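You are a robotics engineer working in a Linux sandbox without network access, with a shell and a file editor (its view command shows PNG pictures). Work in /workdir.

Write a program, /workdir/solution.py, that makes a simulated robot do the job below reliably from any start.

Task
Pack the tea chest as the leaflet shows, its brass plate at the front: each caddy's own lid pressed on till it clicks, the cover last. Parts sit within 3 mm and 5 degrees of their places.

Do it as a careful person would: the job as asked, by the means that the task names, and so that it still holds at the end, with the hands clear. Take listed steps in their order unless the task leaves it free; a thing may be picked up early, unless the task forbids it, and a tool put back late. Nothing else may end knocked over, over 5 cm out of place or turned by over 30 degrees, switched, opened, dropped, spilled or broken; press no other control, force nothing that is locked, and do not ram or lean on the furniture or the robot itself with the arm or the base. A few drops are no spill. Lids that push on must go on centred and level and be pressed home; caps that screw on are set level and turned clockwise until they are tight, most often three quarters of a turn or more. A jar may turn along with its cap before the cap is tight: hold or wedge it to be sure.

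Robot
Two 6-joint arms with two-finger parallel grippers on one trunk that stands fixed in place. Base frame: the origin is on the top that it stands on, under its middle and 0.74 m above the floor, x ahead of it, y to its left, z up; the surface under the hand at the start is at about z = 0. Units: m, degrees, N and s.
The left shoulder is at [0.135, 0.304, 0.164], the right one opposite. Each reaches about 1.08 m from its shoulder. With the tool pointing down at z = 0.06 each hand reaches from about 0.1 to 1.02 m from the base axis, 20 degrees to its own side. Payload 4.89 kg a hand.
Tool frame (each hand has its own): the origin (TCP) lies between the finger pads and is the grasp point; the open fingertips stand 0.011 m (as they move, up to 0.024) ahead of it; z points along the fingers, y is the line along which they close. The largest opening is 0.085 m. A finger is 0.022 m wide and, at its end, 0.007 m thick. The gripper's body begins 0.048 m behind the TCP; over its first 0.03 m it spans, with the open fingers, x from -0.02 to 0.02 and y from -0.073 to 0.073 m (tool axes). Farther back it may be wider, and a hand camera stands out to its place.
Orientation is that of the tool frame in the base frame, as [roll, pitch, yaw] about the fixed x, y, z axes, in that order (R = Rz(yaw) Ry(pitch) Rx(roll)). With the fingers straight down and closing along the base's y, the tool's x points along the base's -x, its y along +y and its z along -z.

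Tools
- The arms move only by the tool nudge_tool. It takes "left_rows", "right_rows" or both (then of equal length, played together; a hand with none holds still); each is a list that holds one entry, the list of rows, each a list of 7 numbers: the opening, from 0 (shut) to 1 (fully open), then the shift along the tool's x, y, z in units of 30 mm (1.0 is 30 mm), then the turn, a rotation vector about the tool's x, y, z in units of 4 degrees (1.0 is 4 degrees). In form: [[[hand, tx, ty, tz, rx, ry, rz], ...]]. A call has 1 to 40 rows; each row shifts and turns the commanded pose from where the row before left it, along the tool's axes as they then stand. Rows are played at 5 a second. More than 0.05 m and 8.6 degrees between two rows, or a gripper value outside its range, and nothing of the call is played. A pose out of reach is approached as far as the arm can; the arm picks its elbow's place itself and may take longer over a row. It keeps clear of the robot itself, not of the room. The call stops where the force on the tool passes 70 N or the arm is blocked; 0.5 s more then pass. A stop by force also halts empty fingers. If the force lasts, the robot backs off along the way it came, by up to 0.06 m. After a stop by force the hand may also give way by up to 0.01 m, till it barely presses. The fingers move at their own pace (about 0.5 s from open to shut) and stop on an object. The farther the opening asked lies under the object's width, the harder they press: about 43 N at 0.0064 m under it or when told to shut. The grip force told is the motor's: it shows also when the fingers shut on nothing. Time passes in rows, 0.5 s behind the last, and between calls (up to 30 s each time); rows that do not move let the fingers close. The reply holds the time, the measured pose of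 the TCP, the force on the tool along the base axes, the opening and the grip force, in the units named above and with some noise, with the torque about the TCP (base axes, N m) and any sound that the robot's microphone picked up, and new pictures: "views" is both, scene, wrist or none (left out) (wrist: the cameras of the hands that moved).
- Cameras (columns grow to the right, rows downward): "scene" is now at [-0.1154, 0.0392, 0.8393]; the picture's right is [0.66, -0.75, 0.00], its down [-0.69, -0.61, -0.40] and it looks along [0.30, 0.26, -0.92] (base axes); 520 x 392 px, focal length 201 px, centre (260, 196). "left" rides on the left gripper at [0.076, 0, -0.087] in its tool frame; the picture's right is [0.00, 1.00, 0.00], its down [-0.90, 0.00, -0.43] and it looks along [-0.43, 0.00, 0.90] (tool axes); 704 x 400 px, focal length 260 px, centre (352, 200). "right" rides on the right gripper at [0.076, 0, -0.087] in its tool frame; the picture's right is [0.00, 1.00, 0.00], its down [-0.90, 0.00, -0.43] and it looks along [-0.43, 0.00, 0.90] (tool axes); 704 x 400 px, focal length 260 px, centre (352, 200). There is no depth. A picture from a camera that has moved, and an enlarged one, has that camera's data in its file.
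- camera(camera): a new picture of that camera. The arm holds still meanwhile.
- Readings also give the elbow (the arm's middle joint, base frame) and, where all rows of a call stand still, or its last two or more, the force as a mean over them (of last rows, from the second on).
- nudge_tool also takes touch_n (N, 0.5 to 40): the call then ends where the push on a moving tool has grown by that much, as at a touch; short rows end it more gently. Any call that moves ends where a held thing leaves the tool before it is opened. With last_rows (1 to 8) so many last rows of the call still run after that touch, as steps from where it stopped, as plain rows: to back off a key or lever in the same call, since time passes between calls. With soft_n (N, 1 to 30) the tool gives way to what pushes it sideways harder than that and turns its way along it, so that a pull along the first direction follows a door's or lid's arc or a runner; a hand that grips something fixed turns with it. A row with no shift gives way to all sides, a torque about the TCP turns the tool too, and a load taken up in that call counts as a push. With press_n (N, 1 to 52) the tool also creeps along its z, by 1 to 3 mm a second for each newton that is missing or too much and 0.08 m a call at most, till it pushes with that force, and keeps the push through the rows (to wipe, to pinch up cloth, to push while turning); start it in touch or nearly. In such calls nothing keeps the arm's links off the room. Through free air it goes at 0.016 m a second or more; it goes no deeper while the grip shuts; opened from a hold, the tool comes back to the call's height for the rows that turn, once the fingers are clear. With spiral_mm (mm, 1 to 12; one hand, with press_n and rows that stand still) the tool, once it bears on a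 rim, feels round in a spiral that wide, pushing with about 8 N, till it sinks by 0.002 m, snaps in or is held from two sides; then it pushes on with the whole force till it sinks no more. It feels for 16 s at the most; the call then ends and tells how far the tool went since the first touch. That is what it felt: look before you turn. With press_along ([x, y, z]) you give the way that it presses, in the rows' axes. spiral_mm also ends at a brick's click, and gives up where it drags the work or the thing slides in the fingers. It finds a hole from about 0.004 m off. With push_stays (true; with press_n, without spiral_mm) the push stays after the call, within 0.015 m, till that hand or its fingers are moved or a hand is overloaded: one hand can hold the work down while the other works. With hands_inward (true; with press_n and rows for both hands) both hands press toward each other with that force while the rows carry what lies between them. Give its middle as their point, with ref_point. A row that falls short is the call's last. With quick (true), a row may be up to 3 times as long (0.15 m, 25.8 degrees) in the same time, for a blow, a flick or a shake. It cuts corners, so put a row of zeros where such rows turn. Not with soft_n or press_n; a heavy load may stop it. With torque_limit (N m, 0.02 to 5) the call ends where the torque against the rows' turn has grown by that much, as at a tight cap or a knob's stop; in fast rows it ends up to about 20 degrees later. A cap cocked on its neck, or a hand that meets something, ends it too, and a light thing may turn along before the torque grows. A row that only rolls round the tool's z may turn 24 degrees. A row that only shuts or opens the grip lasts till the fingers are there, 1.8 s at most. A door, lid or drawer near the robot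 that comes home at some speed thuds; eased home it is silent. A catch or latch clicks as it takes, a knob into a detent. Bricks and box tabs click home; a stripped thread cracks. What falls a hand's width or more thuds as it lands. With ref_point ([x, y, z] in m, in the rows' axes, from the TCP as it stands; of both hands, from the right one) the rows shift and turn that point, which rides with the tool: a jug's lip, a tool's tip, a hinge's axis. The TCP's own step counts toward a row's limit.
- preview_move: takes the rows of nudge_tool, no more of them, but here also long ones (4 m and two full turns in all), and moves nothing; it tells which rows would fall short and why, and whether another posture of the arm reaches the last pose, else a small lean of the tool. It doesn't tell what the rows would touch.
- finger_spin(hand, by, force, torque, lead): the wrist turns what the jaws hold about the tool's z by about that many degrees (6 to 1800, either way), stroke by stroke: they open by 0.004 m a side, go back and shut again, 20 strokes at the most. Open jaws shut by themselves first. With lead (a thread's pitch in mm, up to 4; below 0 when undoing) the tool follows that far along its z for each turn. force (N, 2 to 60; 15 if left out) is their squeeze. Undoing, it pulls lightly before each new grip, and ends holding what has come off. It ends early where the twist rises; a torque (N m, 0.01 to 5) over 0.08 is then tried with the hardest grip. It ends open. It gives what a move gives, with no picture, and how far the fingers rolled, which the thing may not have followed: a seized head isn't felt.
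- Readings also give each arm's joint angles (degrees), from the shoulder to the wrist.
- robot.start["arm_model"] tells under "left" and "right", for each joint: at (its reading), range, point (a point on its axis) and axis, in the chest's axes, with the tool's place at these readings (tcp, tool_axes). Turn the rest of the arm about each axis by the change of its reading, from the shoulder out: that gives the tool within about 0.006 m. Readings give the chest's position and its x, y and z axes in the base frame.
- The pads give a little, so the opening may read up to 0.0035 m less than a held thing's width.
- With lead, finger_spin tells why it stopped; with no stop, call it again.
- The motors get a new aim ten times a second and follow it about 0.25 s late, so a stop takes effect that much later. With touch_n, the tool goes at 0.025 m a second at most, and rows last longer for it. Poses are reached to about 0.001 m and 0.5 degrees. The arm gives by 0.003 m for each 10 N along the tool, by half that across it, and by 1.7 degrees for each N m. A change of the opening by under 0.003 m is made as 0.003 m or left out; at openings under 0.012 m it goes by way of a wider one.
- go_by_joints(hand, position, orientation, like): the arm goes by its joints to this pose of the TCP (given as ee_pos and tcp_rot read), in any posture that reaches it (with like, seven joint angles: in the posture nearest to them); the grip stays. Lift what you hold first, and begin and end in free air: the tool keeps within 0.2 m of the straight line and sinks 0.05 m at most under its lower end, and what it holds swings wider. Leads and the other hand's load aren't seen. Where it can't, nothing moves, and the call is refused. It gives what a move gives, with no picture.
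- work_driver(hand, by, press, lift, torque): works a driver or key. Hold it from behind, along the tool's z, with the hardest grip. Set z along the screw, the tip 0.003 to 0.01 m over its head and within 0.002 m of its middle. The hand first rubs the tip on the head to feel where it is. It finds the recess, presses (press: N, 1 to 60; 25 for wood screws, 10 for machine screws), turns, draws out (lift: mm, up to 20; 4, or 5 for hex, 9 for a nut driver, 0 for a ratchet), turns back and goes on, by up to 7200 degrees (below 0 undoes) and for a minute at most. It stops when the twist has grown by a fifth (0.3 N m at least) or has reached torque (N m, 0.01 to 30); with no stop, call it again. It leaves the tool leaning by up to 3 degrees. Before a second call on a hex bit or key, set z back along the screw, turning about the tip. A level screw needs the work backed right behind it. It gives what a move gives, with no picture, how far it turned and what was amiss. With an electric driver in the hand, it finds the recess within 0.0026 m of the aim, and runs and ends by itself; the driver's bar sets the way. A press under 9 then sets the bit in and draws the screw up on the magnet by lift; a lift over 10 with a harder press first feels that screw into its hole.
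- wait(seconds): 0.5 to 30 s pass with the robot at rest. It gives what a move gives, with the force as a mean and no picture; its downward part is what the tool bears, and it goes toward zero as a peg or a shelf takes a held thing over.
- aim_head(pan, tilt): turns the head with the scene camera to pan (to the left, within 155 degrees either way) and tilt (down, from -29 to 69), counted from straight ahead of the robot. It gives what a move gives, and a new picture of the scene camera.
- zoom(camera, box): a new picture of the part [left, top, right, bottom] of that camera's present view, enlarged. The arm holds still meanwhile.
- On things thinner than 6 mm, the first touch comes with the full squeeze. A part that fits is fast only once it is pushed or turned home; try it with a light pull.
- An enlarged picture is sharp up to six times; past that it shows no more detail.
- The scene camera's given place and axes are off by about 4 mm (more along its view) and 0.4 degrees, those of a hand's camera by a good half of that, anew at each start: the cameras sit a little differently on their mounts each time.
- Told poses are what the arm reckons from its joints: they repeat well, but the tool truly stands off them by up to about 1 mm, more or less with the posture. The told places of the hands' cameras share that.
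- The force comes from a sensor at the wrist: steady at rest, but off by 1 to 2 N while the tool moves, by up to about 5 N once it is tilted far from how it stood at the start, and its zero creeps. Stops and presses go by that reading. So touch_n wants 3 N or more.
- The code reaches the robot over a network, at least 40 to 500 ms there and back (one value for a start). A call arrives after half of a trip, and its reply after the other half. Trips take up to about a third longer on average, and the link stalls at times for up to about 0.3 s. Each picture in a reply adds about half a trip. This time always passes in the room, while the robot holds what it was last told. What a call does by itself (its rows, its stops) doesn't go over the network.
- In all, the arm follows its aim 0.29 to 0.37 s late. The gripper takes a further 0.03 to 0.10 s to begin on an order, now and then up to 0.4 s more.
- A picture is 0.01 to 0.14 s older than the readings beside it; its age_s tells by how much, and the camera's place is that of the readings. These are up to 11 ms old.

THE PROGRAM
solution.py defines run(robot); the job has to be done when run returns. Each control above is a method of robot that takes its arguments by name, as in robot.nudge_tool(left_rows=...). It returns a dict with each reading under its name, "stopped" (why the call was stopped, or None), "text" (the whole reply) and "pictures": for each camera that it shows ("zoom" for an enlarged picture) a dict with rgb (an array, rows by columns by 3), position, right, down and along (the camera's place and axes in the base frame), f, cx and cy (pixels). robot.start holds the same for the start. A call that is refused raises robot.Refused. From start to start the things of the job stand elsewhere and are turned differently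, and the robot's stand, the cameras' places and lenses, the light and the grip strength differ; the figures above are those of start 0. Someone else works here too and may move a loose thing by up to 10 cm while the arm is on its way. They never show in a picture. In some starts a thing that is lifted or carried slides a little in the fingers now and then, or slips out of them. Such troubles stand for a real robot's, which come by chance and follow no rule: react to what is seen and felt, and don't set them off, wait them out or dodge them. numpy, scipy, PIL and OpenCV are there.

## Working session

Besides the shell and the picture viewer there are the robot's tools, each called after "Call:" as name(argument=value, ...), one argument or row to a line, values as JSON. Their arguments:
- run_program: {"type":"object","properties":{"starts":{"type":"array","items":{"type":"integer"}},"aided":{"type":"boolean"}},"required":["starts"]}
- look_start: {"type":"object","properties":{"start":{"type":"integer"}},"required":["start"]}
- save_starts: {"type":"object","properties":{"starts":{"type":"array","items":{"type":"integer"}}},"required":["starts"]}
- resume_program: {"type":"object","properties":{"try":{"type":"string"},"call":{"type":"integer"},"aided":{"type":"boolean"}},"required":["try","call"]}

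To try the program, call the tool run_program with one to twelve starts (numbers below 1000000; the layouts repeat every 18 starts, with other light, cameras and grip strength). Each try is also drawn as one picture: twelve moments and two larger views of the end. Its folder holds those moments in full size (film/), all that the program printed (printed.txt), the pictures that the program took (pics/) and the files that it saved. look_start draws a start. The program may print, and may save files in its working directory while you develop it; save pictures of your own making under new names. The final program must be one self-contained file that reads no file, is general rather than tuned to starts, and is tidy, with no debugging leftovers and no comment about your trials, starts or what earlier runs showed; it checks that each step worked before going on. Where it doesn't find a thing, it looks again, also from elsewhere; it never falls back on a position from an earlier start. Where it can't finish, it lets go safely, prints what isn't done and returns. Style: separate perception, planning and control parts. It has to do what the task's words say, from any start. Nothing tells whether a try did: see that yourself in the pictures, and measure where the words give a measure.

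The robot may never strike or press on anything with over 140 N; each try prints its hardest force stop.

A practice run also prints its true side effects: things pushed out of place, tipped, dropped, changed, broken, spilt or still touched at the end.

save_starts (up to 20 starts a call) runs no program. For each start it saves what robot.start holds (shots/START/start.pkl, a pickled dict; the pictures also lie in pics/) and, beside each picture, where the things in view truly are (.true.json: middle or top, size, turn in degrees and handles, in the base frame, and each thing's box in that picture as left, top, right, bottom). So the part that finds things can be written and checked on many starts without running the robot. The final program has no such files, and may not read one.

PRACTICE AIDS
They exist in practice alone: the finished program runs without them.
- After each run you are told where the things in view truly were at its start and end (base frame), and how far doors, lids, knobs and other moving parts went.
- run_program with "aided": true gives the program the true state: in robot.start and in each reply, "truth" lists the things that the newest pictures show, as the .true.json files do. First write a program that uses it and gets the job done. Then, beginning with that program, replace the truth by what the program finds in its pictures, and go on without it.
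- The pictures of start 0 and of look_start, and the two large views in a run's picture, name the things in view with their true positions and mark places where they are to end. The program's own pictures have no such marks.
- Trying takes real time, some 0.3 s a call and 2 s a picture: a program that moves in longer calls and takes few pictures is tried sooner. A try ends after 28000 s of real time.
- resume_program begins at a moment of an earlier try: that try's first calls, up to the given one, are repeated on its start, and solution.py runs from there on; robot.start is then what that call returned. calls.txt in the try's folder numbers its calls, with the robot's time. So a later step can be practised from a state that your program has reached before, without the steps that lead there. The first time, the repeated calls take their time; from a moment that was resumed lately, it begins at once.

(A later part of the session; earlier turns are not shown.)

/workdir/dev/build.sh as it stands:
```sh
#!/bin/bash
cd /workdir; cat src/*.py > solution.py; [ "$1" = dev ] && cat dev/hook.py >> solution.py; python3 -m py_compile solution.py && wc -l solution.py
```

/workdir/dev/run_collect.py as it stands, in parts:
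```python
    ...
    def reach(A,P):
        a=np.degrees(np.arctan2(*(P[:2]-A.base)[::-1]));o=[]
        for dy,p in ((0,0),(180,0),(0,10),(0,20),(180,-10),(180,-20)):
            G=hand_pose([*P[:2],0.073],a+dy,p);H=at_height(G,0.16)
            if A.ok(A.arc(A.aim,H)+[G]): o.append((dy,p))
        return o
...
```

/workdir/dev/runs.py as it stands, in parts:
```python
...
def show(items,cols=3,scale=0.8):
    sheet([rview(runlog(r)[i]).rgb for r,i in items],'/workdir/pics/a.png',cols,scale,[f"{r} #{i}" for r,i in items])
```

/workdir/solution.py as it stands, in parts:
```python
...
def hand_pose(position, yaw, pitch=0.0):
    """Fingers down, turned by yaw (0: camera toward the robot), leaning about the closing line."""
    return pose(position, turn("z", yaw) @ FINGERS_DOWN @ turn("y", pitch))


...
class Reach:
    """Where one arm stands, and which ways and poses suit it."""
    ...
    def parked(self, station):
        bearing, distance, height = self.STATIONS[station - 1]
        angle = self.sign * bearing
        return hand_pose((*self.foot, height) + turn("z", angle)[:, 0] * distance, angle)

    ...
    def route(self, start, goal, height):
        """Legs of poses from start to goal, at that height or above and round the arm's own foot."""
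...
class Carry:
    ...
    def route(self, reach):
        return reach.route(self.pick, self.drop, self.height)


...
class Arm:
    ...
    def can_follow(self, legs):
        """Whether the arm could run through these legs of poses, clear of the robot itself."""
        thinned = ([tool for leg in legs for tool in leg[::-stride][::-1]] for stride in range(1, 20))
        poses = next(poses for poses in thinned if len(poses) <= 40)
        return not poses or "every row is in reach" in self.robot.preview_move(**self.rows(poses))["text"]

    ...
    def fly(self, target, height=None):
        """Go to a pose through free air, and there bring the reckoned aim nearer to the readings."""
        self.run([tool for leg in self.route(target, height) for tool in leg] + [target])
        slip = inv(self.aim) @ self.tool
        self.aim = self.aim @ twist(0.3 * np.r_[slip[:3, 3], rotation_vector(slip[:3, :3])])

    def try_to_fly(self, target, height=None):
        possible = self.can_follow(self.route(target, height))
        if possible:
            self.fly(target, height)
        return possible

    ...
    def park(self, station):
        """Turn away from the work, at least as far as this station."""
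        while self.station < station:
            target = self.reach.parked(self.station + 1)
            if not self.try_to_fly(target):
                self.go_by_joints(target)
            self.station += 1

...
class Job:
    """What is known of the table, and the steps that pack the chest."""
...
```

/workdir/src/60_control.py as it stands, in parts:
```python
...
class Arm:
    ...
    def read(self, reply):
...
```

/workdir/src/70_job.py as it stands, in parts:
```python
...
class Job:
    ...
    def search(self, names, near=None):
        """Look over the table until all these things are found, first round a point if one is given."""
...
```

```bash
cd /workdir; sed -n '283,323p' runs/040_start79/log.txt | cut -c1-170; echo ....; sed -n '546,606p' runs/040_start79/log.txt | cut -c1-170
```

```text
[285 455s] install blue caddy
[285 455s] examine blue caddy
[294 472s]  picture#39 right (140.2,310.0,164.2 y-30.3 t0.2) f620
[294 472s]   fit#39 refit caddy 0.97 (156.6,299.9,0.0 y-0.0 t0.0) moved[ 0.4 -1.8  0. ] 
[294 472s] read_label  blue caddy
[294 472s]   label True 
[294 472s] plan blue caddy chest  
[295 472s]    preview r (row 15: joint 3 at its end (1 is at the shoulder); short by 0.016 m a
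[296 472s]   -> right pick (162.8,295.9,76.2 y-32.7 t20.0) drop (263.4,488.0,84.1 y-45.1 t20.0) w 0.043 open 0.059  righting 0 chest
[296 472s] grasp blue caddy
[298 476s]  picture#40 right (175.4,287.7,118.3 y-32.5 t20.3) f620
[298 476s]   fit#40 refit caddy 0.95 (156.7,299.8,0.0 y12.3 t0.0) moved[ 0.1 -0.   0. ] 
[300 479s]       at (176.2,288.3,118.5 y-32.5 t20.2) aim [175.9 287.6 118.5] F [-0.1  0.8  0. ] M [-12.   1.   4.] 6
[301 482s]       at (162.6,296.3,76.3 y-32.7 t19.9) aim [162.9 295.9  76.2] F [ 0.2  0.7 -0.1] M [-10.   6.   5.] 6
[302 484s]   gap 0.0429
[302 484s] bring_over
[306 488s]  picture#41 right (288.4,463.7,175.7 y-45.0 t19.7) f393
[306 488s]   fit#41 fit_held caddy 0.87 (284.0,468.3,98.9 y0.0 t0.4) moved[ 0.2 -0.4 -0.1] 
[306 488s]   fit#41 fit_held caddy 0.89 (283.9,468.3,99.7 y0.0 t0.4) moved[ 0.1 -0.4  0.7] 
[306 488s]   fit#41 fit_held caddy 0.89 (283.8,468.4,99.6 y0.0 t0.2) moved[ 0.  -0.3  0.6] 
[306 488s]   fit#41 fit_held caddy 0.89 (283.8,468.4,99.6 y0.0 t0.2) moved[ 0.  -0.3  0.6] 
[306 488s]   fit#41 refit chest 0.85 (289.1,435.9,0.3 y0.3 t0.0) moved[2.  0.7 0.4] 
[306 488s] set_down  
[308 492s]       at (264.5,488.9,137.4 y-44.7 t20.0) aim [264.6 489.  137.1] F [ 0.2  1.1 -0.7] M [-14.   4.   6.]
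[309 493s]       at (264.6,488.9,129.5 y-44.7 t20.0) aim [264.6 489.  129.1] F [-0.2  0.8 -0.6] M [-11.  -4.   3.]
[310 495s]       at (264.5,488.9,128.3 y-44.7 t20.0) aim [264.6 489.  127.9] F [-0.1  0.8 -0.4] M [-9.  2.  4.]
[311 496s]       at (264.6,489.1,127.2 y-44.7 t20.0) aim [264.6 489.  126.7] F [ 0.   0.9 -0.3] M [-15.   1.   4.]
[312 498s]       at (264.5,488.9,125.9 y-44.7 t20.0) aim [264.6 489.  125.5] F [ 0.   0.8 -0.4] M [-9.  1.  4.]
[313 501s]       at (264.3,489.2,86.4 y-44.7 t20.0) aim [264.6 489.   86.1] F [ 0.1  0.9 -0.4] M [-11.   2.   4.] 5
[314 503s]       at (264.4,489.2,84.7 y-44.7 t20.0) aim [264.6 489.   84.4] F [-0.1  0.9 -0.5] M [-13.   0.   5.]
[315 504s]       at (264.5,489.2,84.4 y-44.8 t20.1) aim [264.6 489.   82.4] F [-0.1  0.8  2.8] M [-15.   7.   5.]
[318 508s]   => set_down -0.7
[318 508s] check_seated blue caddy
[318 508s] offset_from_seat blue caddy
[319 508s]    preview r (row 4: joint 3 at its end (1 is at the shoulder); short by 0.001 m an
[320 508s]    preview r (row 5: joint 3 at its end (1 is at the shoulder); short by 0.003 m an
[321 508s]    preview r (row 4: joint 3 at its end (1 is at the shoulder); short by 0.002 m an
[324 513s]  picture#42 right (271.5,435.8,155.7 y-0.1 t0.1) f572
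[324 513s]   fit#42 refit chest 0.87 (288.7,435.2,-0.0 y0.3 t0.0) moved[-0.4 -0.6 -0.4] 
[324 513s]   fit#42 refit caddy 0.95 (258.9,494.0,8.0 y0.3 t0.0) moved[-0.4  0.9  0. ] 
[324 513s]   => offset_from_seat 1.0
....
[515 807s] install blue lid
[515 807s] examine blue lid
[518 811s]  picture#65 left (373.9,214.1,141.5 y-0.0 t0.2) f620
[518 811s]   fit#65 refit lid 0.31 (388.8,203.8,0.0 y-0.0 t0.0) moved[-3.  -9.3  0. ] 
[521 815s]  picture#66 left (383.0,228.9,141.3 y-59.9 t0.0) f620
[521 815s]   fit#66 refit lid 0.49 (392.6,203.0,0.0 y-0.0 t0.0) moved[  0.8 -10.    0. ] 
[521 815s] mislay blue lid
[521 815s] SETBACK examine the blue lid was not where it had been
[521 815s] SETBACK install the blue lid was not where it had been
[522 817s] install blue lid
[522 817s] locate blue lid   
[525 820s]  picture#67 left (362.8,213.1,246.4 y0.1 t0.2) f428
[528 823s]  picture#68 left (378.2,238.4,246.3 y-59.9 t0.1) f428
[531 828s]  picture#69 left (377.3,188.2,246.8 y59.8 t0.1) f428
[531 828s]   ANYHOW lid 0.2 round [392. 213.   7.] s0.91 at [390.8 202.3   6.1] tilt 0 
[534 841s]  picture#70 left (373.0,202.4,140.3 y0.0 t0.3) f620
[537 845s]  picture#71 left (382.1,217.6,140.3 y-60.0 t0.2) f620
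[540 850s]  picture#72 left (382.1,187.4,140.4 y60.0 t0.0) f620
[540 850s]   ANYHOW lid 0.05 round [391. 202.   6.] s0.82 at [390.8 202.5   7.2] tilt 0 
[540 850s] examine blue lid
[543 861s]  picture#73 left (373.0,202.4,141.2 y0.2 t0.0) f620
[543 861s]   fit#73 refit lid 0.93 (391.0,202.4,0.0 y-0.0 t0.0) moved[ 0.2 -0.1  0. ] 
[543 861s] plan blue lid blue caddy  
[544 861s]    preview l (row 21: the arm would meet the robot's body; short by 0.014 m and 0.0
[545 861s]    preview l (row 30: the arm would meet the robot's body; short by 0.017 m and 0.0
[546 861s]    preview l (row 26: the arm would meet the robot's body; short by 0.018 m and 0.0
[547 861s]   -> left pick (394.6,202.4,25.3 y-0.0 t10.0) drop (260.5,496.9,83.2 y44.9 t10.0) w 0.048 open 0.064  righting 0 blue caddy
[547 861s] grasp blue lid
[549 865s]  picture#74 left (402.2,202.1,105.1 y0.2 t10.0) f620
[549 865s]   fit#74 refit lid 0.91 (390.7,202.3,0.0 y-0.0 t0.0) moved[-0.3 -0.1  0. ] 
[551 869s]       at (401.6,202.2,69.3 y0.2 t10.0) aim [402.1 202.3  69.7] F [-0.4  0.5  0.2] M [-5. -7.  4.] 6
[552 872s]       at (394.2,202.5,25.4 y0.2 t10.0) aim [394.3 202.3  25.3] F [-0.9  0.   0. ] M [  1. -12.   3.] 6
[553 874s]   gap 0.048
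[553 874s] bring_over
[557 879s]  picture#75 left (285.7,522.0,124.6 y44.8 t10.1) f495
[557 879s]   fit#75 fit_held lid 0.85 (282.9,519.7,99.1 y44.8 t0.3) moved[-0.2  0.1  0. ] 
[557 879s]   fit#75 fit_held lid 0.88 (283.2,519.9,98.3 y44.8 t0.3) moved[ 0.1  0.3 -0.8] 
[557 879s]   fit#75 fit_held lid 0.92 (283.0,519.7,98.7 y44.8 t2.1) moved[ 0.1  0.3 -0.4] 
[557 879s]   fit#75 fit_held lid 0.92 (283.0,519.7,98.7 y44.8 t2.2) moved[ 0.1  0.3 -0.4] 
[557 879s]   fit#75 refit caddy 0.96 (257.8,494.3,7.9 y-0.1 t0.0) moved[-0.2 -0.1  0. ] 
[557 879s] set_down  
[559 883s]       at (260.7,496.8,101.2 y44.8 t9.9) aim [260.5 496.7 101.4] F [-0.7  0.5  0.3] M [ -1. -12.   3.]
[560 884s]       at (260.7,496.5,93.5 y44.8 t9.9) aim [260.5 496.7  93.4] F [-0.7  0.2  0.5] M [ 2. -9.  3.]
[561 886s]       at (260.8,496.6,92.4 y44.8 t9.9) aim [260.5 496.7  92.2] F [-0.7  0.1  0.7] M [  3. -12.   3.]
[562 887s]       at (260.6,496.5,90.6 y44.8 t9.9) aim [260.5 496.7  91. ] F [-0.8  0.1  0.4] M [  0. -13.   4.]
[563 889s]       at (260.8,496.6,89.6 y44.8 t9.9) aim [260.5 496.7  89.8] F [-0.8  0.   0.5] M [  8. -16.   3.]
[564 890s]       at (260.7,496.5,84.7 y44.8 t9.9) aim [260.5 496.7  84.4] F [-0.9  0.   0.5] M [  3. -18.   4.] 5
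[565 892s]       at (260.9,496.9,84.5 y44.8 t9.9) aim [260.5 496.7  82.7] F [-1.4 -0.5  5.8] M [  1. -18.   3.]
[568 896s]   => set_down 1.1
[568 896s] press_home blue lid
[572 902s]    stopped stopped in row 1 (left hand): the force on the tool changed by as much as was asked; the commanded pose now li heard None gap 0.0 0.0851
[572 902s]       at (252.9,489.4,99.7 y44.8 t9.9) aim [253.1 489.6  95.7] F [-0.9 -0.1  2.2] M [  0. -12.   3.] 4
[573 904s]    stopped None heard snap gap 0.0 0.0851
[573 904s]       at (253.2,489.9,98.2 y44.8 t9.9) aim [252.9 489.4  99.7] F [-3.1 -2.5 12.4] M [ -1. -12.   3.] 15 [-0.17192910027940958, -0.0034386732634921757, 0.985103
[574 906s]       at (252.6,489.3,145.2 y44.8 t9.9) aim [253.2 489.9 150. ] F [-1.   0.   0.2] M [ -6. -16.   3.]
[574 906s] check_seated blue lid
[574 906s] offset_from_seat blue lid
[577 909s]  picture#76 left (303.0,444.5,155.2 y29.7 t15.0) f379
[577 909s]   fit#76 refit chest 0.73 (287.4,435.7,-0.4 y-0.1 t0.0) moved[ 0.1  0.2 -0.3] 
[577 909s]   fit#76 refit lid 0.88 (258.5,494.9,57.6 y44.9 t0.0) moved[0.5 0.3 0. ] 
[577 909s]   => offset_from_seat 1.2
```

```bash
cd /workdir; sed -n '741,860p' runs/040_start79/log.txt | grep -v preview | cut -c1-165
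```

```text
[681 1051s] install cover
[681 1051s] examine cover
[688 1066s]  picture#91 left (368.6,643.4,171.6 y-0.0 t0.2) f565
[688 1066s]   fit#91 refit cover 0.84 (384.0,642.1,0.0 y-0.2 t0.0) moved[-1.7 -1.3  0. ] 
[688 1066s] plan cover chest  
[689 1066s]   -> left pick (384.0,642.1,80.7 y-0.2 t0.0) drop (288.9,435.3,114.6 y0.3 t0.0) w 0.022 open 0.038  righting 0 chest
[689 1066s] grasp cover
[691 1069s]  picture#92 left (383.2,642.8,126.5 y-0.4 t0.1) f477
[691 1069s]   fit#92 refit cover 0.87 (384.5,642.2,0.0 y-0.3 t0.0) moved[0.5 0.1 0. ] 
[693 1072s]       at (384.6,642.5,126.5 y-0.4 t0.1) aim [384.5 642.2 125.7] F [-0.2  0.3 -0.1] M [-5. -5.  1.] 6
[694 1074s]       at (384.3,642.3,81.1 y-0.4 t0.1) aim [384.5 642.2  80.7] F [-0.3  0.1  0.1] M [-4. -5.  0.] 6
[695 1076s]   gap 0.022
[695 1076s] bring_over
[699 1080s]  picture#93 left (324.1,435.0,180.8 y0.1 t0.1) f327
[699 1080s]   fit#93 fit_held cover 0.81 (324.5,434.9,99.7 y0.2 t0.1) moved[ 0.1 -0.2 -0. ] 
[699 1080s]   fit#93 fit_held cover 0.83 (324.5,434.8,99.4 y0.2 t0.1) moved[ 0.1 -0.3 -0.3] 
[699 1080s]   fit#93 fit_held cover 0.82 (324.4,434.9,99.4 y0.2 t0.1) moved[ 0.1 -0.3 -0.3] 
[699 1080s]   fit#93 fit_held cover 0.82 (324.4,434.9,99.4 y0.2 t0.1) moved[ 0.1 -0.3 -0.3] 
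[699 1080s]   fit#93 refit chest 0.81 (287.5,436.1,-0.1 y-0.1 t0.0) moved[-1.5  0.8 -0.1] 
[699 1080s] set_down  
[701 1084s]       at (286.9,436.2,130.7 y0.1 t0.1) aim [287.2 436.4 131. ] F [-0.   0.7 -1.9] M [-12.  -4.   1.]
[702 1086s]       at (287.0,436.4,123.6 y0.1 t0.0) aim [287.2 436.4 123. ] F [ 0.1  0.6 -0.3] M [-11.  -2.   4.]
[703 1087s]       at (287.1,436.4,123.2 y0.0 t0.1) aim [287.2 436.4 121.8] F [-0.1  0.3  2.7] M [-5. -2.  0.]
[704 1089s]       at (287.4,435.9,123.2 y0.1 t0.2) aim [287.2 435.4 121.8] F [-1.5  1.6  3.7] M [ 1. -3.  8.]
[705 1090s]       at (287.1,436.3,123.2 y0.0 t0.2) aim [286.2 436.4 121.8] F [ 0.6 -1.4  3.5] M [ 7. -9. -2.]
[706 1092s]       at (287.7,436.5,121.3 y0.1 t0.2) aim [288.2 436.4 121.8] F [-1.2 -0.4  2.8] M [-18.  -4.   2.]
[707 1094s]       at (286.9,437.1,122.0 y0.1 t0.1) aim [287.2 437.4 121.8] F [-0.2  0.1 -1.8] M [-17.  -5.   2.]
[708 1095s]       at (287.1,436.9,120.9 y0.1 t0.3) aim [287.2 437.4 120.6] F [-0.6 -0.3 -0.1] M [-30.  -8.   0.]
[709 1097s]       at (286.7,437.3,120.0 y0.1 t0.3) aim [287.2 437.4 119.4] F [ 0.3 -1.3  0.6] M [-36. -12.   2.]
[710 1098s]       at (287.2,436.4,119.9 y0.1 t0.2) aim [287.2 436.4 119.4] F [-0.5 -0.3 -0.1] M [-21.  -9.   8.]
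[711 1100s]       at (287.9,437.3,119.7 y0.1 t0.2) aim [288.2 437.4 119.4] F [-0.5 -1.9  0.3] M [-24.  -6.   3.]
[712 1101s]       at (286.3,437.4,120.2 y0.2 t0.3) aim [286.2 437.4 119.4] F [ 1.5 -0.6  0.4] M [-14. -12.   8.]
[713 1103s]       at (288.0,436.2,119.6 y0.1 t0.1) aim [288.2 436.4 119.4] F [-0.6  0.3 -0.3] M [-13.  -3.   2.]
[714 1105s]       at (287.5,438.0,120.1 y0.1 t0.2) aim [287.2 438.4 119.4] F [ 0.3 -1.9  0.3] M [-21.  -9.   3.]
[715 1106s]       at (286.2,437.0,120.2 y0.3 t0.4) aim [286.2 436.4 119.4] F [1.5 1.1 0.2] M [ -4. -19.  11.]
[716 1108s]       at (287.8,437.9,119.7 y0.0 t0.2) aim [288.2 438.4 119.4] F [-0.9 -1.1  0.1] M [-28.   6.   0.]
[717 1109s]       at (287.2,436.0,119.6 y0.2 t0.3) aim [287.2 435.4 119.4] F [ 0.6  1.1 -0.7] M [-6. -6.  8.]
[718 1110s]    stopped stopped in row 2 (left hand): the force on the tool changed by as much as was asked; the commanded pose now li heard None gap 0.0216 0.0851
[718 1110s]       at (287.4,436.0,119.3 y0.3 t0.2) aim [287.2 435.4 116. ] F [ 0.8  0.4 -2.2] M [ -4. -10.   9.] 5
[719 1112s]       at (287.3,435.7,119.2 y0.1 t0.3) aim [287.2 435.4 117.3] F [2.2 1.2 1.9] M [-12.  -8.  23.]
[722 1117s]       at (286.8,435.2,164.1 y-0.1 t0.2) aim [287.2 435.4 163.7] F [-0.5  0.3  0.1] M [-6. -9. -1.]
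[722 1117s]   => set_down 4.2
[722 1117s] press_home cover
[726 1123s]    stopped stopped in row 1 (left hand): the force on the tool changed by as much as was asked; the commanded pose now li heard None gap 0.0 0.0851
[726 1123s]       at (281.1,435.9,138.0 y-0.4 t10.3) aim [280.8 436.1 129.7] F [-0.6  0.7  0.7] M [ -8. -11.   5.] 4
[727 1126s]       at (281.1,436.1,137.9 y-0.4 t10.2) aim [281.1 435.9 138. ] F [-2.6 -1.3  9.6] M [-14.  -2.   2.] 10 [-0.1788022151163496, 0.0017172024654883574, 0.
[728 1127s]       at (280.9,436.0,147.9 y-0.4 t10.3) aim [281.1 436.1 151.4] F [-0.6  0.5 -0.2] M [-10.  -7.   2.]
[728 1127s] mislay cover
[728 1127s] SETBACK press_home it did not go home
[728 1127s] SETBACK install it did not go home
[729 1128s] install cover
[729 1128s] locate cover   
[732 1131s]  picture#94 left (321.3,436.3,308.8 y0.0 t14.7) f428
[735 1136s]  picture#95 left (304.4,407.0,308.3 y-59.6 t15.0) f428
[738 1141s]  picture#96 left (304.4,465.6,309.1 y60.0 t14.8) f428
[738 1141s]   ANYHOW cover 0.2 round [287. 436.  70.] s0.82 at [290.  434.3  74.9] tilt 4 
[741 1160s]  picture#97 left (307.2,434.4,208.4 y0.2 t14.9) f548
[744 1164s]  picture#98 left (281.5,449.8,209.3 y-60.1 t0.2) f362
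[747 1170s]  picture#99 left (281.8,419.2,209.2 y60.0 t0.2) f366
[747 1170s]   ANYHOW cover 0.05 round [290. 434.  75.] s0.84 at [290.3 434.5  75.2] tilt 4 
[747 1170s] plan_to_table cover
[750 1186s]  picture#100 left (339.5,216.5,361.0 y0.1 t0.1) f428
[750 1186s] plan cover   
[751 1186s]   -> left pick (293.2,435.2,119.5 y13.9 t3.9) drop (290.0,216.1,80.7 y15.0 t0.0) w 0.022 open 0.038  righting 0 None
[751 1186s] grasp cover
[753 1190s]  picture#101 left (296.2,435.6,164.4 y13.8 t3.9) f373
[753 1190s]   fit#101 refit cover 0.85 (288.1,434.0,39.1 y-1.1 t3.9) moved[0.2 0.1 0. ] 
[755 1193s]       at (296.3,435.6,164.4 y13.8 t3.9) aim [296.4 436.1 164.4] F [-0.1  0.5 -0.1] M [-7. -2.  1.] 6
[756 1196s]       at (293.8,434.8,120.3 y13.8 t3.9) aim [293.4 435.4 119.5] F [0.1 0.6 0.4] M [-8.  0.  1.] 6
[757 1197s]   gap 0.022
[757 1197s] bring_over
[761 1201s]  picture#102 left (323.1,224.8,187.5 y15.0 t0.0) f276
[761 1201s]   fit#102 fit_held cover 0.74 (323.0,225.0,106.1 y0.7 t0.0) moved[0.2 0.3 0. ] 
[761 1201s]   fit#102 fit_held cover 0.75 (323.2,224.8,105.6 y0.7 t0.0) moved[ 0.3  0.1 -0.5] 
[761 1201s]   fit#102 fit_held cover 0.75 (323.2,224.8,105.6 y0.7 t0.1) moved[ 0.3  0.1 -0.5] 
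[761 1201s]   fit#102 fit_held cover 0.75 (323.2,224.8,105.6 y0.7 t0.1) moved[ 0.3  0.1 -0.5] 
[761 1201s] set_down  
[762 1204s]    stopped stopped in row 1 (left hand): the held thing left the tool; the commanded pose is now the measured one heard thud gap 0.0 0.0851
[762 1204s] SETBACK set_down the left arm stopped: stopped in row 1 (left hand): the held thing left the tool; the commanded pose is now the measured one
[762 1204s] SETBACK install the left arm stopped: stopped in row 1 (left hand): the held thing left the tool; the commanded pose is now the measured one
[762 1204s] mislay cover
[763 1205s]       at (290.0,216.0,187.2 y14.4 t0.0) aim [290.  216.1 187.1] F [0.1 0.4 0.1] M [-7. -1.  2.]
[763 1205s] install cover
[763 1205s] locate cover   
[766 1207s]  picture#103 left (260.9,215.7,275.8 y0.1 t0.4) f428
[769 1211s]  picture#104 left (275.3,241.3,275.8 y-60.1 t0.2) f428
[772 1216s]  picture#105 left (276.7,191.4,275.4 y60.0 t0.3) f428
[772 1216s]   ANYHOW cover 0.2 round [290. 216.  36.] s0.86 at [288.7 210.5  35.5] tilt 0 
[775 1235s]  picture#106 left (271.1,210.0,169.7 y0.3 t0.2) f565
[778 1238s]  picture#107 left (280.0,225.4,169.8 y-60.1 t0.1) f360
[781 1244s]  picture#108 left (279.8,195.5,169.9 y59.9 t0.1) f360
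[781 1244s]   ANYHOW cover 0.05 round [289. 210.  36.] s0.85 at [288.6 210.7  36.3] tilt 0 
[781 1244s] examine cover
[784 1260s]  picture#109 left (270.8,211.0,170.4 y0.1 t0.3) f566
[784 1260s]   fit#109 refit cover 0.89 (288.7,210.7,0.0 y-179.9 t0.0) moved[ 0.1 -0.   0. ] 
[784 1260s] plan cover chest  
[785 1260s]   -> left pick (288.7,210.7,80.7 y0.1 t0.0) drop (287.5,436.1,114.6 y-0.1 t0.0) w 0.022 open 0.038  righting 0 chest
[785 1260s] grasp cover
[787 1263s]  picture#110 left (288.3,210.6,126.3 y0.1 t0.1) f477
[787 1263s]   fit#110 refit cover 0.87 (288.9,210.8,0.0 y-180.0 t0.0) moved[0.2 0.1 0. ] 
[789 1266s]       at (289.2,211.3,126.3 y0.1 t0.2) aim [288.9 210.8 125.7] F [0.  0.6 0.4] M [-10.  -2.   2.] 6
[790 1268s]       at (289.1,211.0,81.2 y0.1 t0.2) aim [288.9 210.8  80.7] F [-0.2  0.9  0.3] M [-13.  -5.   1.] 6
[791 1270s]   gap 0.022
[791 1270s] bring_over
[795 1274s]  picture#111 left (323.3,435.9,180.4 y0.1 t0.2) f326
[795 1274s]   fit#111 fit_held cover 0.81 (323.2,435.1,99.2 y-179.9 t0.2) moved[-0.1 -0.8 -0. ] 
[795 1274s]   fit#111 fit_held cover 0.81 (323.2,435.2,99.3 y-179.9 t0.2) moved[-0.2 -0.7  0.1] 
[795 1274s]   fit#111 fit_held cover 0.81 (323.0,435.2,99.2 y-179.9 t0.1) moved[-0.2 -0.7 -0. ] 
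[795 1274s]   fit#111 fit_held cover 0.80 (323.0,435.2,99.2 y-179.9 t0.1) moved[-0.2 -0.7 -0. ] 
[795 1274s]   fit#111 refit chest 0.70 (284.7,432.8,-0.1 y0.7 t0.0) moved[-2.7 -3.3  0. ] 
[795 1274s] set_down  
[797 1278s]       at (285.1,433.0,131.2 y0.6 t0.1) aim [285.1 433.6 131.1] F [ 0.   0.8 -2. ] M [-10.  -2.   0.]
[798 1280s]       at (285.4,433.4,123.9 y0.7 t0.1) aim [285.1 433.6 123.1] F [-0.1  0.4 -0.7] M [-14.   3.   3.]
[799 1281s]       at (285.7,433.4,122.9 y0.6 t0.1) aim [285.1 433.6 121.9] F [0.3 0.6 1. ] M [-23.  -3. -11.]
[800 1283s]       at (286.3,434.0,123.2 y0.6 t0.1) aim [286.1 433.6 121.9] F [-0.6  0.2  0.7] M [-30.   2.  -8.]
[801 1284s]       at (285.4,432.4,123.0 y0.6 t0.1) aim [285.1 432.6 121.9] F [0.4 0.8 0.2] M [-2.  5.  0.]
[802 1286s]       at (286.1,434.0,122.9 y0.6 t0.1) aim [285.1 434.6 121.9] F [-0.2 -0.   0.1] M [-8. -2.  9.]
[803 1288s]       at (284.7,433.3,122.3 y0.6 t0.1) aim [284.1 433.6 121.9] F [ 0.3  1.3 -0.1] M [-10.  -3.   1.]
[804 1289s]       at (286.7,432.5,122.3 y0.6 t0.1) aim [286.1 432.6 121.9] F [-0.1  0.6 -1.8] M [-11.  -3.   1.]
[805 1291s]       at (286.3,432.6,120.7 y0.6 t0.0) aim [286.1 432.6 120.7] F [-0.4  0.6 -1.5] M [-8.  0.  4.]
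```

```bash
cd /workdir; cat > dev/t_cov2.py <<'EOF'
import glob,re,sys
for f in sorted(glob.glob('runs/0*/log.txt')):
    L=open(f).read().split('\n')
    idx=[i for i,l in enumerate(L) if 'install cover' in l]
    if not idx: continue
    seg=L[idx[0]:]
    a=next((i for i,l in enumerate(seg) if l.endswith('set_down  ')),None)
    if a is None: continue
    b=next((i for i,l in enumerate(seg) if i>a and ('=> set_down' in l or 'SETBACK' in l)),None)
    ch=[l for l in seg[:a] if 'refit chest' in l]
    ats=[l for l in seg[a:b] if ' at (' in l]
    aim=lambda l:[float(x) for x in re.search(r'aim \[([^\]]*)\]',l).group(1).split()]
    if not ats or not ch: continue
    d=[round(q-p,1) for p,q in zip(aim(ats[0]),aim(ats[-1]))][:2]
    print(f[5:16],len(ats),d,seg[b][-22:],re.search(r'chest (\S+) \((\S+)',ch[-1]).groups(),re.search(r'moved\[[^\]]*\]',ch[-1]).group(0), ats[0].split()[4])
EOF
python3 dev/t_cov2.py | cut -c1-160
```

```text
021_start0/ 26 [-2.2, -2.2] own it caught on a rim ('0.70', '237.4,384.8,-0.0') moved[-1.5 -0.2  0.2] y-13.5
021_start11 5 [0.0, 0.0] 70s]   => set_down 0.2 ('0.90', '337.4,35.5,0.0') moved[-0.3 -0.   0.5] y0.2
021_start2/ 6 [0.0, 0.0] 85s]   => set_down 0.5 ('0.92', '285.8,385.0,-0.2') moved[-1.1  0.   0.2] y-0.1
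021_start5/ 5 [0.0, 0.0] 1s]   => set_down -0.2 ('0.87', '286.3,-15.0,0.2') moved[-0.4 -0.3  0.3] y-0.5
021_start6/ 5 [0.0, 0.0] 43s]   => set_down 0.6 ('0.90', '286.1,-15.6,-0.2') moved[-0.4  0.1 -0. ] y-4.5
021_start8/ 5 [0.0, 0.0] 03s]   => set_down 0.1 ('0.91', '335.7,35.5,-0.1') moved[-0.2  0.2  0. ] y-0.1
021_start9/ 6 [0.0, 0.0] 8s]   => set_down -0.1 ('0.82', '338.5,435.6,0.2') moved[-0.5  0.1  0.4] y-0.1
040_start73 8 [0.0, 0.0] 6s]   => set_down -0.1 ('0.78', '288.0,383.4,-0.1') moved[-0.1  0.  -0.1] y-0.2
040_start74 7 [0.0, 0.0] 08s]   => set_down 0.4 ('0.88', '289.9,384.2,0.0') moved[-0.4 -0.3  0.2] y-2.2
040_start75 7 [0.0, 0.0] 33s]   => set_down 0.0 ('0.85', '285.9,-12.7,0.1') moved[-0.5  0.1  0.1] y-0.0
040_start76 7 [0.0, 0.0] 29s]   => set_down 0.3 ('0.83', '286.1,-14.6,-0.1') moved[-0.5  0.2  0. ] y0.0
040_start77 8 [0.0, 0.0] 0s]   => set_down -0.1 ('0.78', '289.1,-14.2,-0.1') moved[-0.1  0.1  0.1] y0.1
040_start79 20 [0.0, -1.0] 17s]   => set_down 4.2 ('0.81', '287.5,436.1,-0.1') moved[-1.5  0.8 -0.1] y0.1
040_start81 7 [0.0, 0.0] 3s]   => set_down -0.2 ('0.79', '338.1,434.5,0.0') moved[-0.7 -0.   0.1] y0.0
040_start82 8 [0.0, 0.0] 4s]   => set_down -0.2 ('0.90', '287.6,-16.2,0.0') moved[-0.5  0.1  0.1] y-0.5
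040_start83 7 [0.0, 0.0] 9s]   => set_down -0.0 ('0.92', '335.4,32.4,-0.1') moved[-0.6  0.1  0. ] y-0.1
```

```bash
cd /workdir; cat dev/runs.py | cut -c1-220; python3 -c "
import sys; sys.path.insert(0,'dev')
from runs import *
show([('040_start79',i) for i in (93,97,98,111)],2,1)"
```

```text
from core import *
KINDS={k.name:k for k in (CHEST,PLATE,RACK,FULL_RACK,LONG,SHORT,CADDY,LID,COVER)}
_C={}
def runlog(run):
    if run not in _C:
        d=glob.glob(f'/workdir/runs/{run}')[0]
        L=pickle.load(open(d+'/log.pkl','rb')); P=sorted(glob.glob(d+'/pics/*_zoom.png'),key=lambda p:int(p.split('/')[-1].split('_')[0]))
        for q,p in zip(L,P): q['file']=p
        _C[run]=L
    return _C[run]
def rview(q):
    rgb=(cv2.imdecode(q['jpg'],1) if q.get('jpg') is not None else cv2.imread(q['file']))[...,::-1].copy(); T=q['told']
    pic=dict(rgb=rgb,position=T[:3,3],right=T[:3,0],down=T[:3,1],along=T[:3,2],f=q['f'],cx=q['centre'][0]+.5,cy=q['centre'][1]+.5)
    v=View(pic,hand_at(q['tcp'],q['gap']),np.zeros(6) if q['err'] is None else q['err']); v.rgb=rgb
    return v
def rthings(q): return {n:Thing(KINDS[k],p) for n,(k,p) in q['things'].items() if k in KINDS}
def show(items,cols=3,scale=0.8):
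    sheet([rview(runlog(r)[i]).rgb for r,i in items],'/workdir/pics/a.png',cols,scale,[f"{r} #{i}" for r,i in items])
```

View /workdir/pics/a.png

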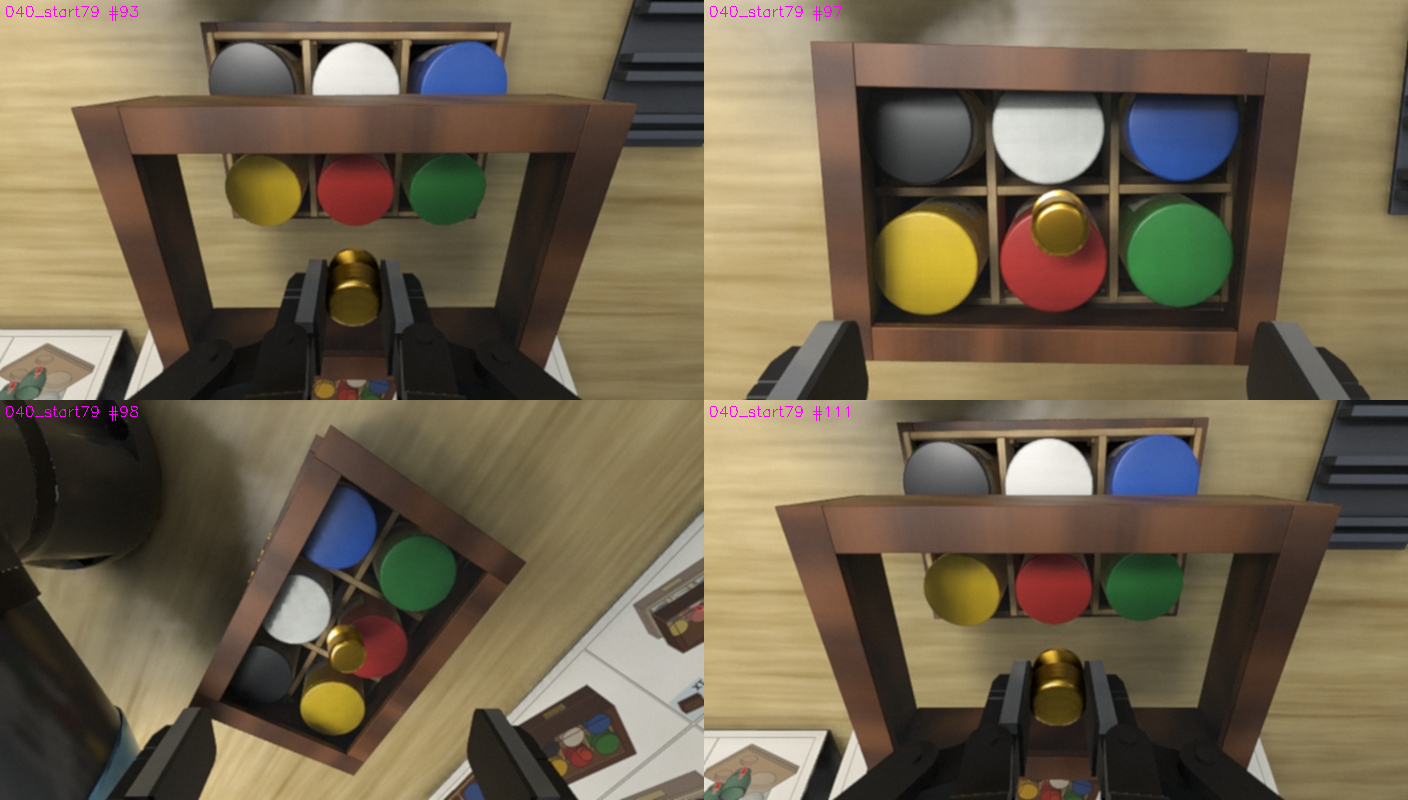

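```bash
cd /workdir; ls runs/040_start72 | head; sed -n '604,607p' runs/040_start72/calls.txt | cut -c1-300; grep -l "arm near\|was blocked" runs/*/log.txt | while read f; do echo $f $(grep -c "stopped stopped.*was blocked" $f); grep -B3 "stopped stopped.*was blocked" $f | cut -c1-150 | tail -4; done | tail -42; sed -n '643,660p' runs/040_start72/log.txt | cut -c1-150
```

```text
calls.txt
film
film.png
log.pkl
log.txt
pics
printed.txt
solution.py
604 888.5 s preview_move
605 890.0 s nudge_tool
606 891.5 s nudge_tool
607 891.8 s preview_move
runs/021_start0/log.txt 1
[488 842s]       at (209.8,443.4,130.7 y135.4 t2.0) aim [210.4 444.1 150. ] F [-0.7 -0.5  1. ] M [  6. -13.  -3.]
[488 842s] check_seated blue lid
[488 842s] offset_from_seat blue lid
[490 844s]    stopped stopped in row 4 (left hand): the arm was blocked (arm near the other arm); the commanded pose is now the meas heard None gap 0.
runs/021_start2/log.txt 5
[705 1013s]       at (245.5,644.4,360.0 y52.7 t0.6) aim [245.5 644.5 359.9] F [-0.6 -0.5  0.5] M [  8. -11.   3.]
[705 1013s] install cover
[705 1013s] examine cover
[706 1014s]    stopped stopped in row 2 (left hand): the arm was blocked (upper arm on something outside); the commanded pose is now  heard None gap 0
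runs/026_start18/log.txt 1
[649 918s]       at (212.5,441.5,136.0 y135.7 t1.0) aim [212.6 441.9 150. ] F [ 0.5 -1.1 -0.7] M [17. 10.  0.]
[649 918s] check_seated blue lid
[649 918s] offset_from_seat blue lid
[651 920s]    stopped stopped in row 5 (left hand): the arm was blocked (arm near the other arm); the commanded pose is now the meas heard None gap 0.
runs/034_start46/log.txt 2
[714 1554s]  picture#168 left (342.8,-4.2,109.8 y83.7 t47.9) f461
[714 1554s]   fit#168 refit short divider 0.92 (347.4,-35.5,81.2 y173.6 t17.7) moved[-0.8  0.1  0. ] err[ 101.  -267.2    0.3] dyaw 82.6 TILT 92 short
[716 1556s]       at (341.9,-4.3,109.7 y83.6 t47.9) aim [341.9  -3.6 109.3] F [ 2.5 -1.7  0.6] M [ 28.  26. -23.] 6
[717 1559s]    stopped stopped in row 2 (left hand): the arm was blocked (forearm on something outside); the commanded pose is now th heard None gap 0
runs/040_start72/log.txt 1
[603 888s]       at (203.6,448.6,142.7 y135.6 t10.2) aim [203.6 448.7 150. ] F [-0.5 -0.5  0. ] M [ 4. -9. -3.]
[603 888s] check_seated blue lid
[603 888s] offset_from_seat blue lid
[605 890s]    stopped stopped in row 4 (left hand): the arm was blocked (arm near the other arm); the commanded pose is now the meas heard None gap 0.
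[610 892s]    preview r (row 1: the arm would meet the other arm; short by 0.002 m and 7.0 deg
[613 895s]  picture#73 right (238.5,367.3,154.4 y89.9 t0.1) f400
[613 895s]   fit#73 refit chest 0.94 (237.8,384.8,0.0 y0.4 t0.0) moved[-0.1 -0.   0.2] 
[613 895s]   fit#73 refit lid 0.88 (207.9,444.2,58.0 y135.4 t0.0) moved[0.1 0.7 0. ] 
[613 895s]   => offset_from_seat 1.6
[613 895s] install white lid
[613 895s] examine white lid
[616 900s]  picture#74 right (376.0,219.0,141.4 y-0.0 t0.2) f620
[616 900s]   fit#74 refit lid 0.97 (391.4,220.8,0.0 y-0.0 t0.0) moved[-2.5  1.3  0. ] 
[616 900s] plan white lid white caddy  
[617 900s]    preview r (row 17: the arm would meet the other arm; short by 0.013 m and 0.0 de
[618 900s]    preview r (row 22: the arm would meet the other arm; short by 0.015 m and 0.0 de
[619 900s]    preview r (row 28: the arm would meet the other arm; short by 0.011 m and 0.0 de
[620 900s]    preview r (row 28: the arm would meet the other arm; short by 0.015 m and 0.0 de
[621 900s]    preview r (row 39: the arm would meet the other arm; short by 0.011 m and 0.0 de
[622 900s]    preview r (row 17: the arm would meet the other arm; short by 0.013 m and 0.0 de
[623 900s]    preview r (row 22: the arm would meet the other arm; short by 0.015 m and 0.0 de
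[624 900s]    preview r (row 28: the arm would meet the other arm; short by 0.011 m and 0.0 de
```

```bash
cd /workdir; dev/build.sh; cat >> solution.py <<'EOF'

def run(robot):
    job = Job(robot); left, right = job.arms
    left.park(3)
    print([round(a) for a in robot.wait(seconds=0.5)['left_joint angles']])
    right.fly(hand_pose((0.3, 0.3, 0.2), 90))
    for bearing, dist, z in ((140, .5, .36), (150, .5, .36), (160, .5, .36), (170, .5, .36), (170, .6, .36)):
        Reach.STATIONS = (*Reach.STATIONS[:2], (bearing, dist, z))
        ok = left.try_to_fly(left.reach.parked(3))
        res = []
        for yaw, lean in ((135, 0), (135, -10), (135, 10), (135, -20), (135, 20), (45, 0), (45, 10), (45, -10), (-45, 10), (-45, 20)):
            t = ''
            for zz in (0.083, 0.15, 0.2):
                t += '+' if right.can_follow(right.route(hand_pose((0.207, 0.446, zz), yaw, lean), zz)) else '-'
            res.append(f'{yaw}/{lean}{t}')
        print(bearing, dist, ok, *res)
EOF
```

```text
2522 solution.py
```

Call:
run_program(
  starts=[72],
)

```text
start 72: the program ran to its end; ended at 57 s after 165 calls; force stops 0; side effects: none; picture: runs/041_start72/film.png
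truly, at the start (base frame, m): green tea caddy middle [0.223, 0.137, 0.03], turned -2.0 degrees; red tea caddy middle [0.061, 0.156, 0.03], turned 16.0 degrees; yellow tea caddy middle [0.242, 0.204, 0.03], turned -90.0 degrees; blue tea caddy middle [0.101, 0.233, 0.03], turned -81.0 degrees; white tea caddy middle [0.183, 0.057, 0.03], turned -105.0 degrees; black tea caddy middle [0.135, 0.147, 0.03], turned -99.0 degrees; chest cover middle [0.339, 0.668, 0.037], turned -96.0 degrees; green caddy lid middle [0.288, 0.023, 0.008], turned -91.0 degrees; red caddy lid middle [0.31, 0.221, 0.008], turned -100.0 degrees; yellow caddy lid middle [0.374, 0.298, 0.008], turned -9.0 degrees; blue caddy lid middle [0.38, 0.133, 0.008], turned -95.0 degrees; white caddy lid middle [0.392, 0.22, 0.008], turned -87.0 degrees; black caddy lid middle [0.374, 0.388, 0.008], turned -83.0 degrees; leaflet middle [0.537, 0.42, 0.133], turned -90.0 degrees; leaflet middle [0.543, -0.065, 0.133], turned -90.0 degrees; tea glass middle [0.395, -0.125, 0.053], turned -90.0 degrees
truly, at the end (base frame, m): long divider middle [0.237, 0.62, 0.026], turned -90.0 degrees; short divider middle [0.197, 0.62, 0.026], turned -90.0 degrees; short divider middle [0.157, 0.62, 0.026], turned -90.0 degrees; green tea caddy middle [0.223, 0.137, 0.03], turned -2.0 degrees; red tea caddy middle [0.061, 0.156, 0.03], turned 16.0 degrees; yellow tea caddy middle [0.242, 0.204, 0.03], turned -90.0 degrees; blue tea caddy middle [0.101, 0.233, 0.03], turned -81.0 degrees; white tea caddy middle [0.183, 0.057, 0.03], turned -105.0 degrees; black tea caddy middle [0.135, 0.147, 0.03], turned -99.0 degrees; chest cover middle [0.339, 0.668, 0.037], turned -96.0 degrees; green caddy lid middle [0.288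, 0.023, 0.008], turned -91.0 degrees; red caddy lid middle [0.31, 0.221, 0.008], turned -100.0 degrees; yellow caddy lid middle [0.374, 0.298, 0.008], turned -9.0 degrees; blue caddy lid middle [0.38, 0.133, 0.008], turned -95.0 degrees; white caddy lid middle [0.392, 0.22, 0.008], turned -87.0 degrees; black caddy lid middle [0.374, 0.388, 0.008], turned -83.0 degrees
[-156, -1, 0, 90, 88, 90, -16]
140 0.5 True 135/0--- 135/-10+++ 135/10--- 135/-20+++ 135/20--- 45/0--- 45/10--- 45/-10--- -45/10--+ -45/20-++
150 0.5 True 135/0--- 135/-10+++ 135/10--- 135/-20+++ 135/20--- 45/0--- 45/10--- 45/-10+++ -45/10-++ -45/20+++
160 0.5 False 135/0--- 135/-10+++ 135/10--- 135/-20+++ 135/20--- 45/0--- 45/10--- 45/-10+++ -45/10-++ -45/20+++
170 0.5 False 135/0--- 135/-10+++ 135/10--- 135/-20+++ 135/20--- 45/0--- 45/10--- 45/-10+++ -45/10-++ -45/20+++
170 0.6 False 135/0--- 135/-10+++ 135/10--- 135/-20+++ 135/20--- 45/0--- 45/10--- 45/-10+++ -45/10-++ -45/20+++
```

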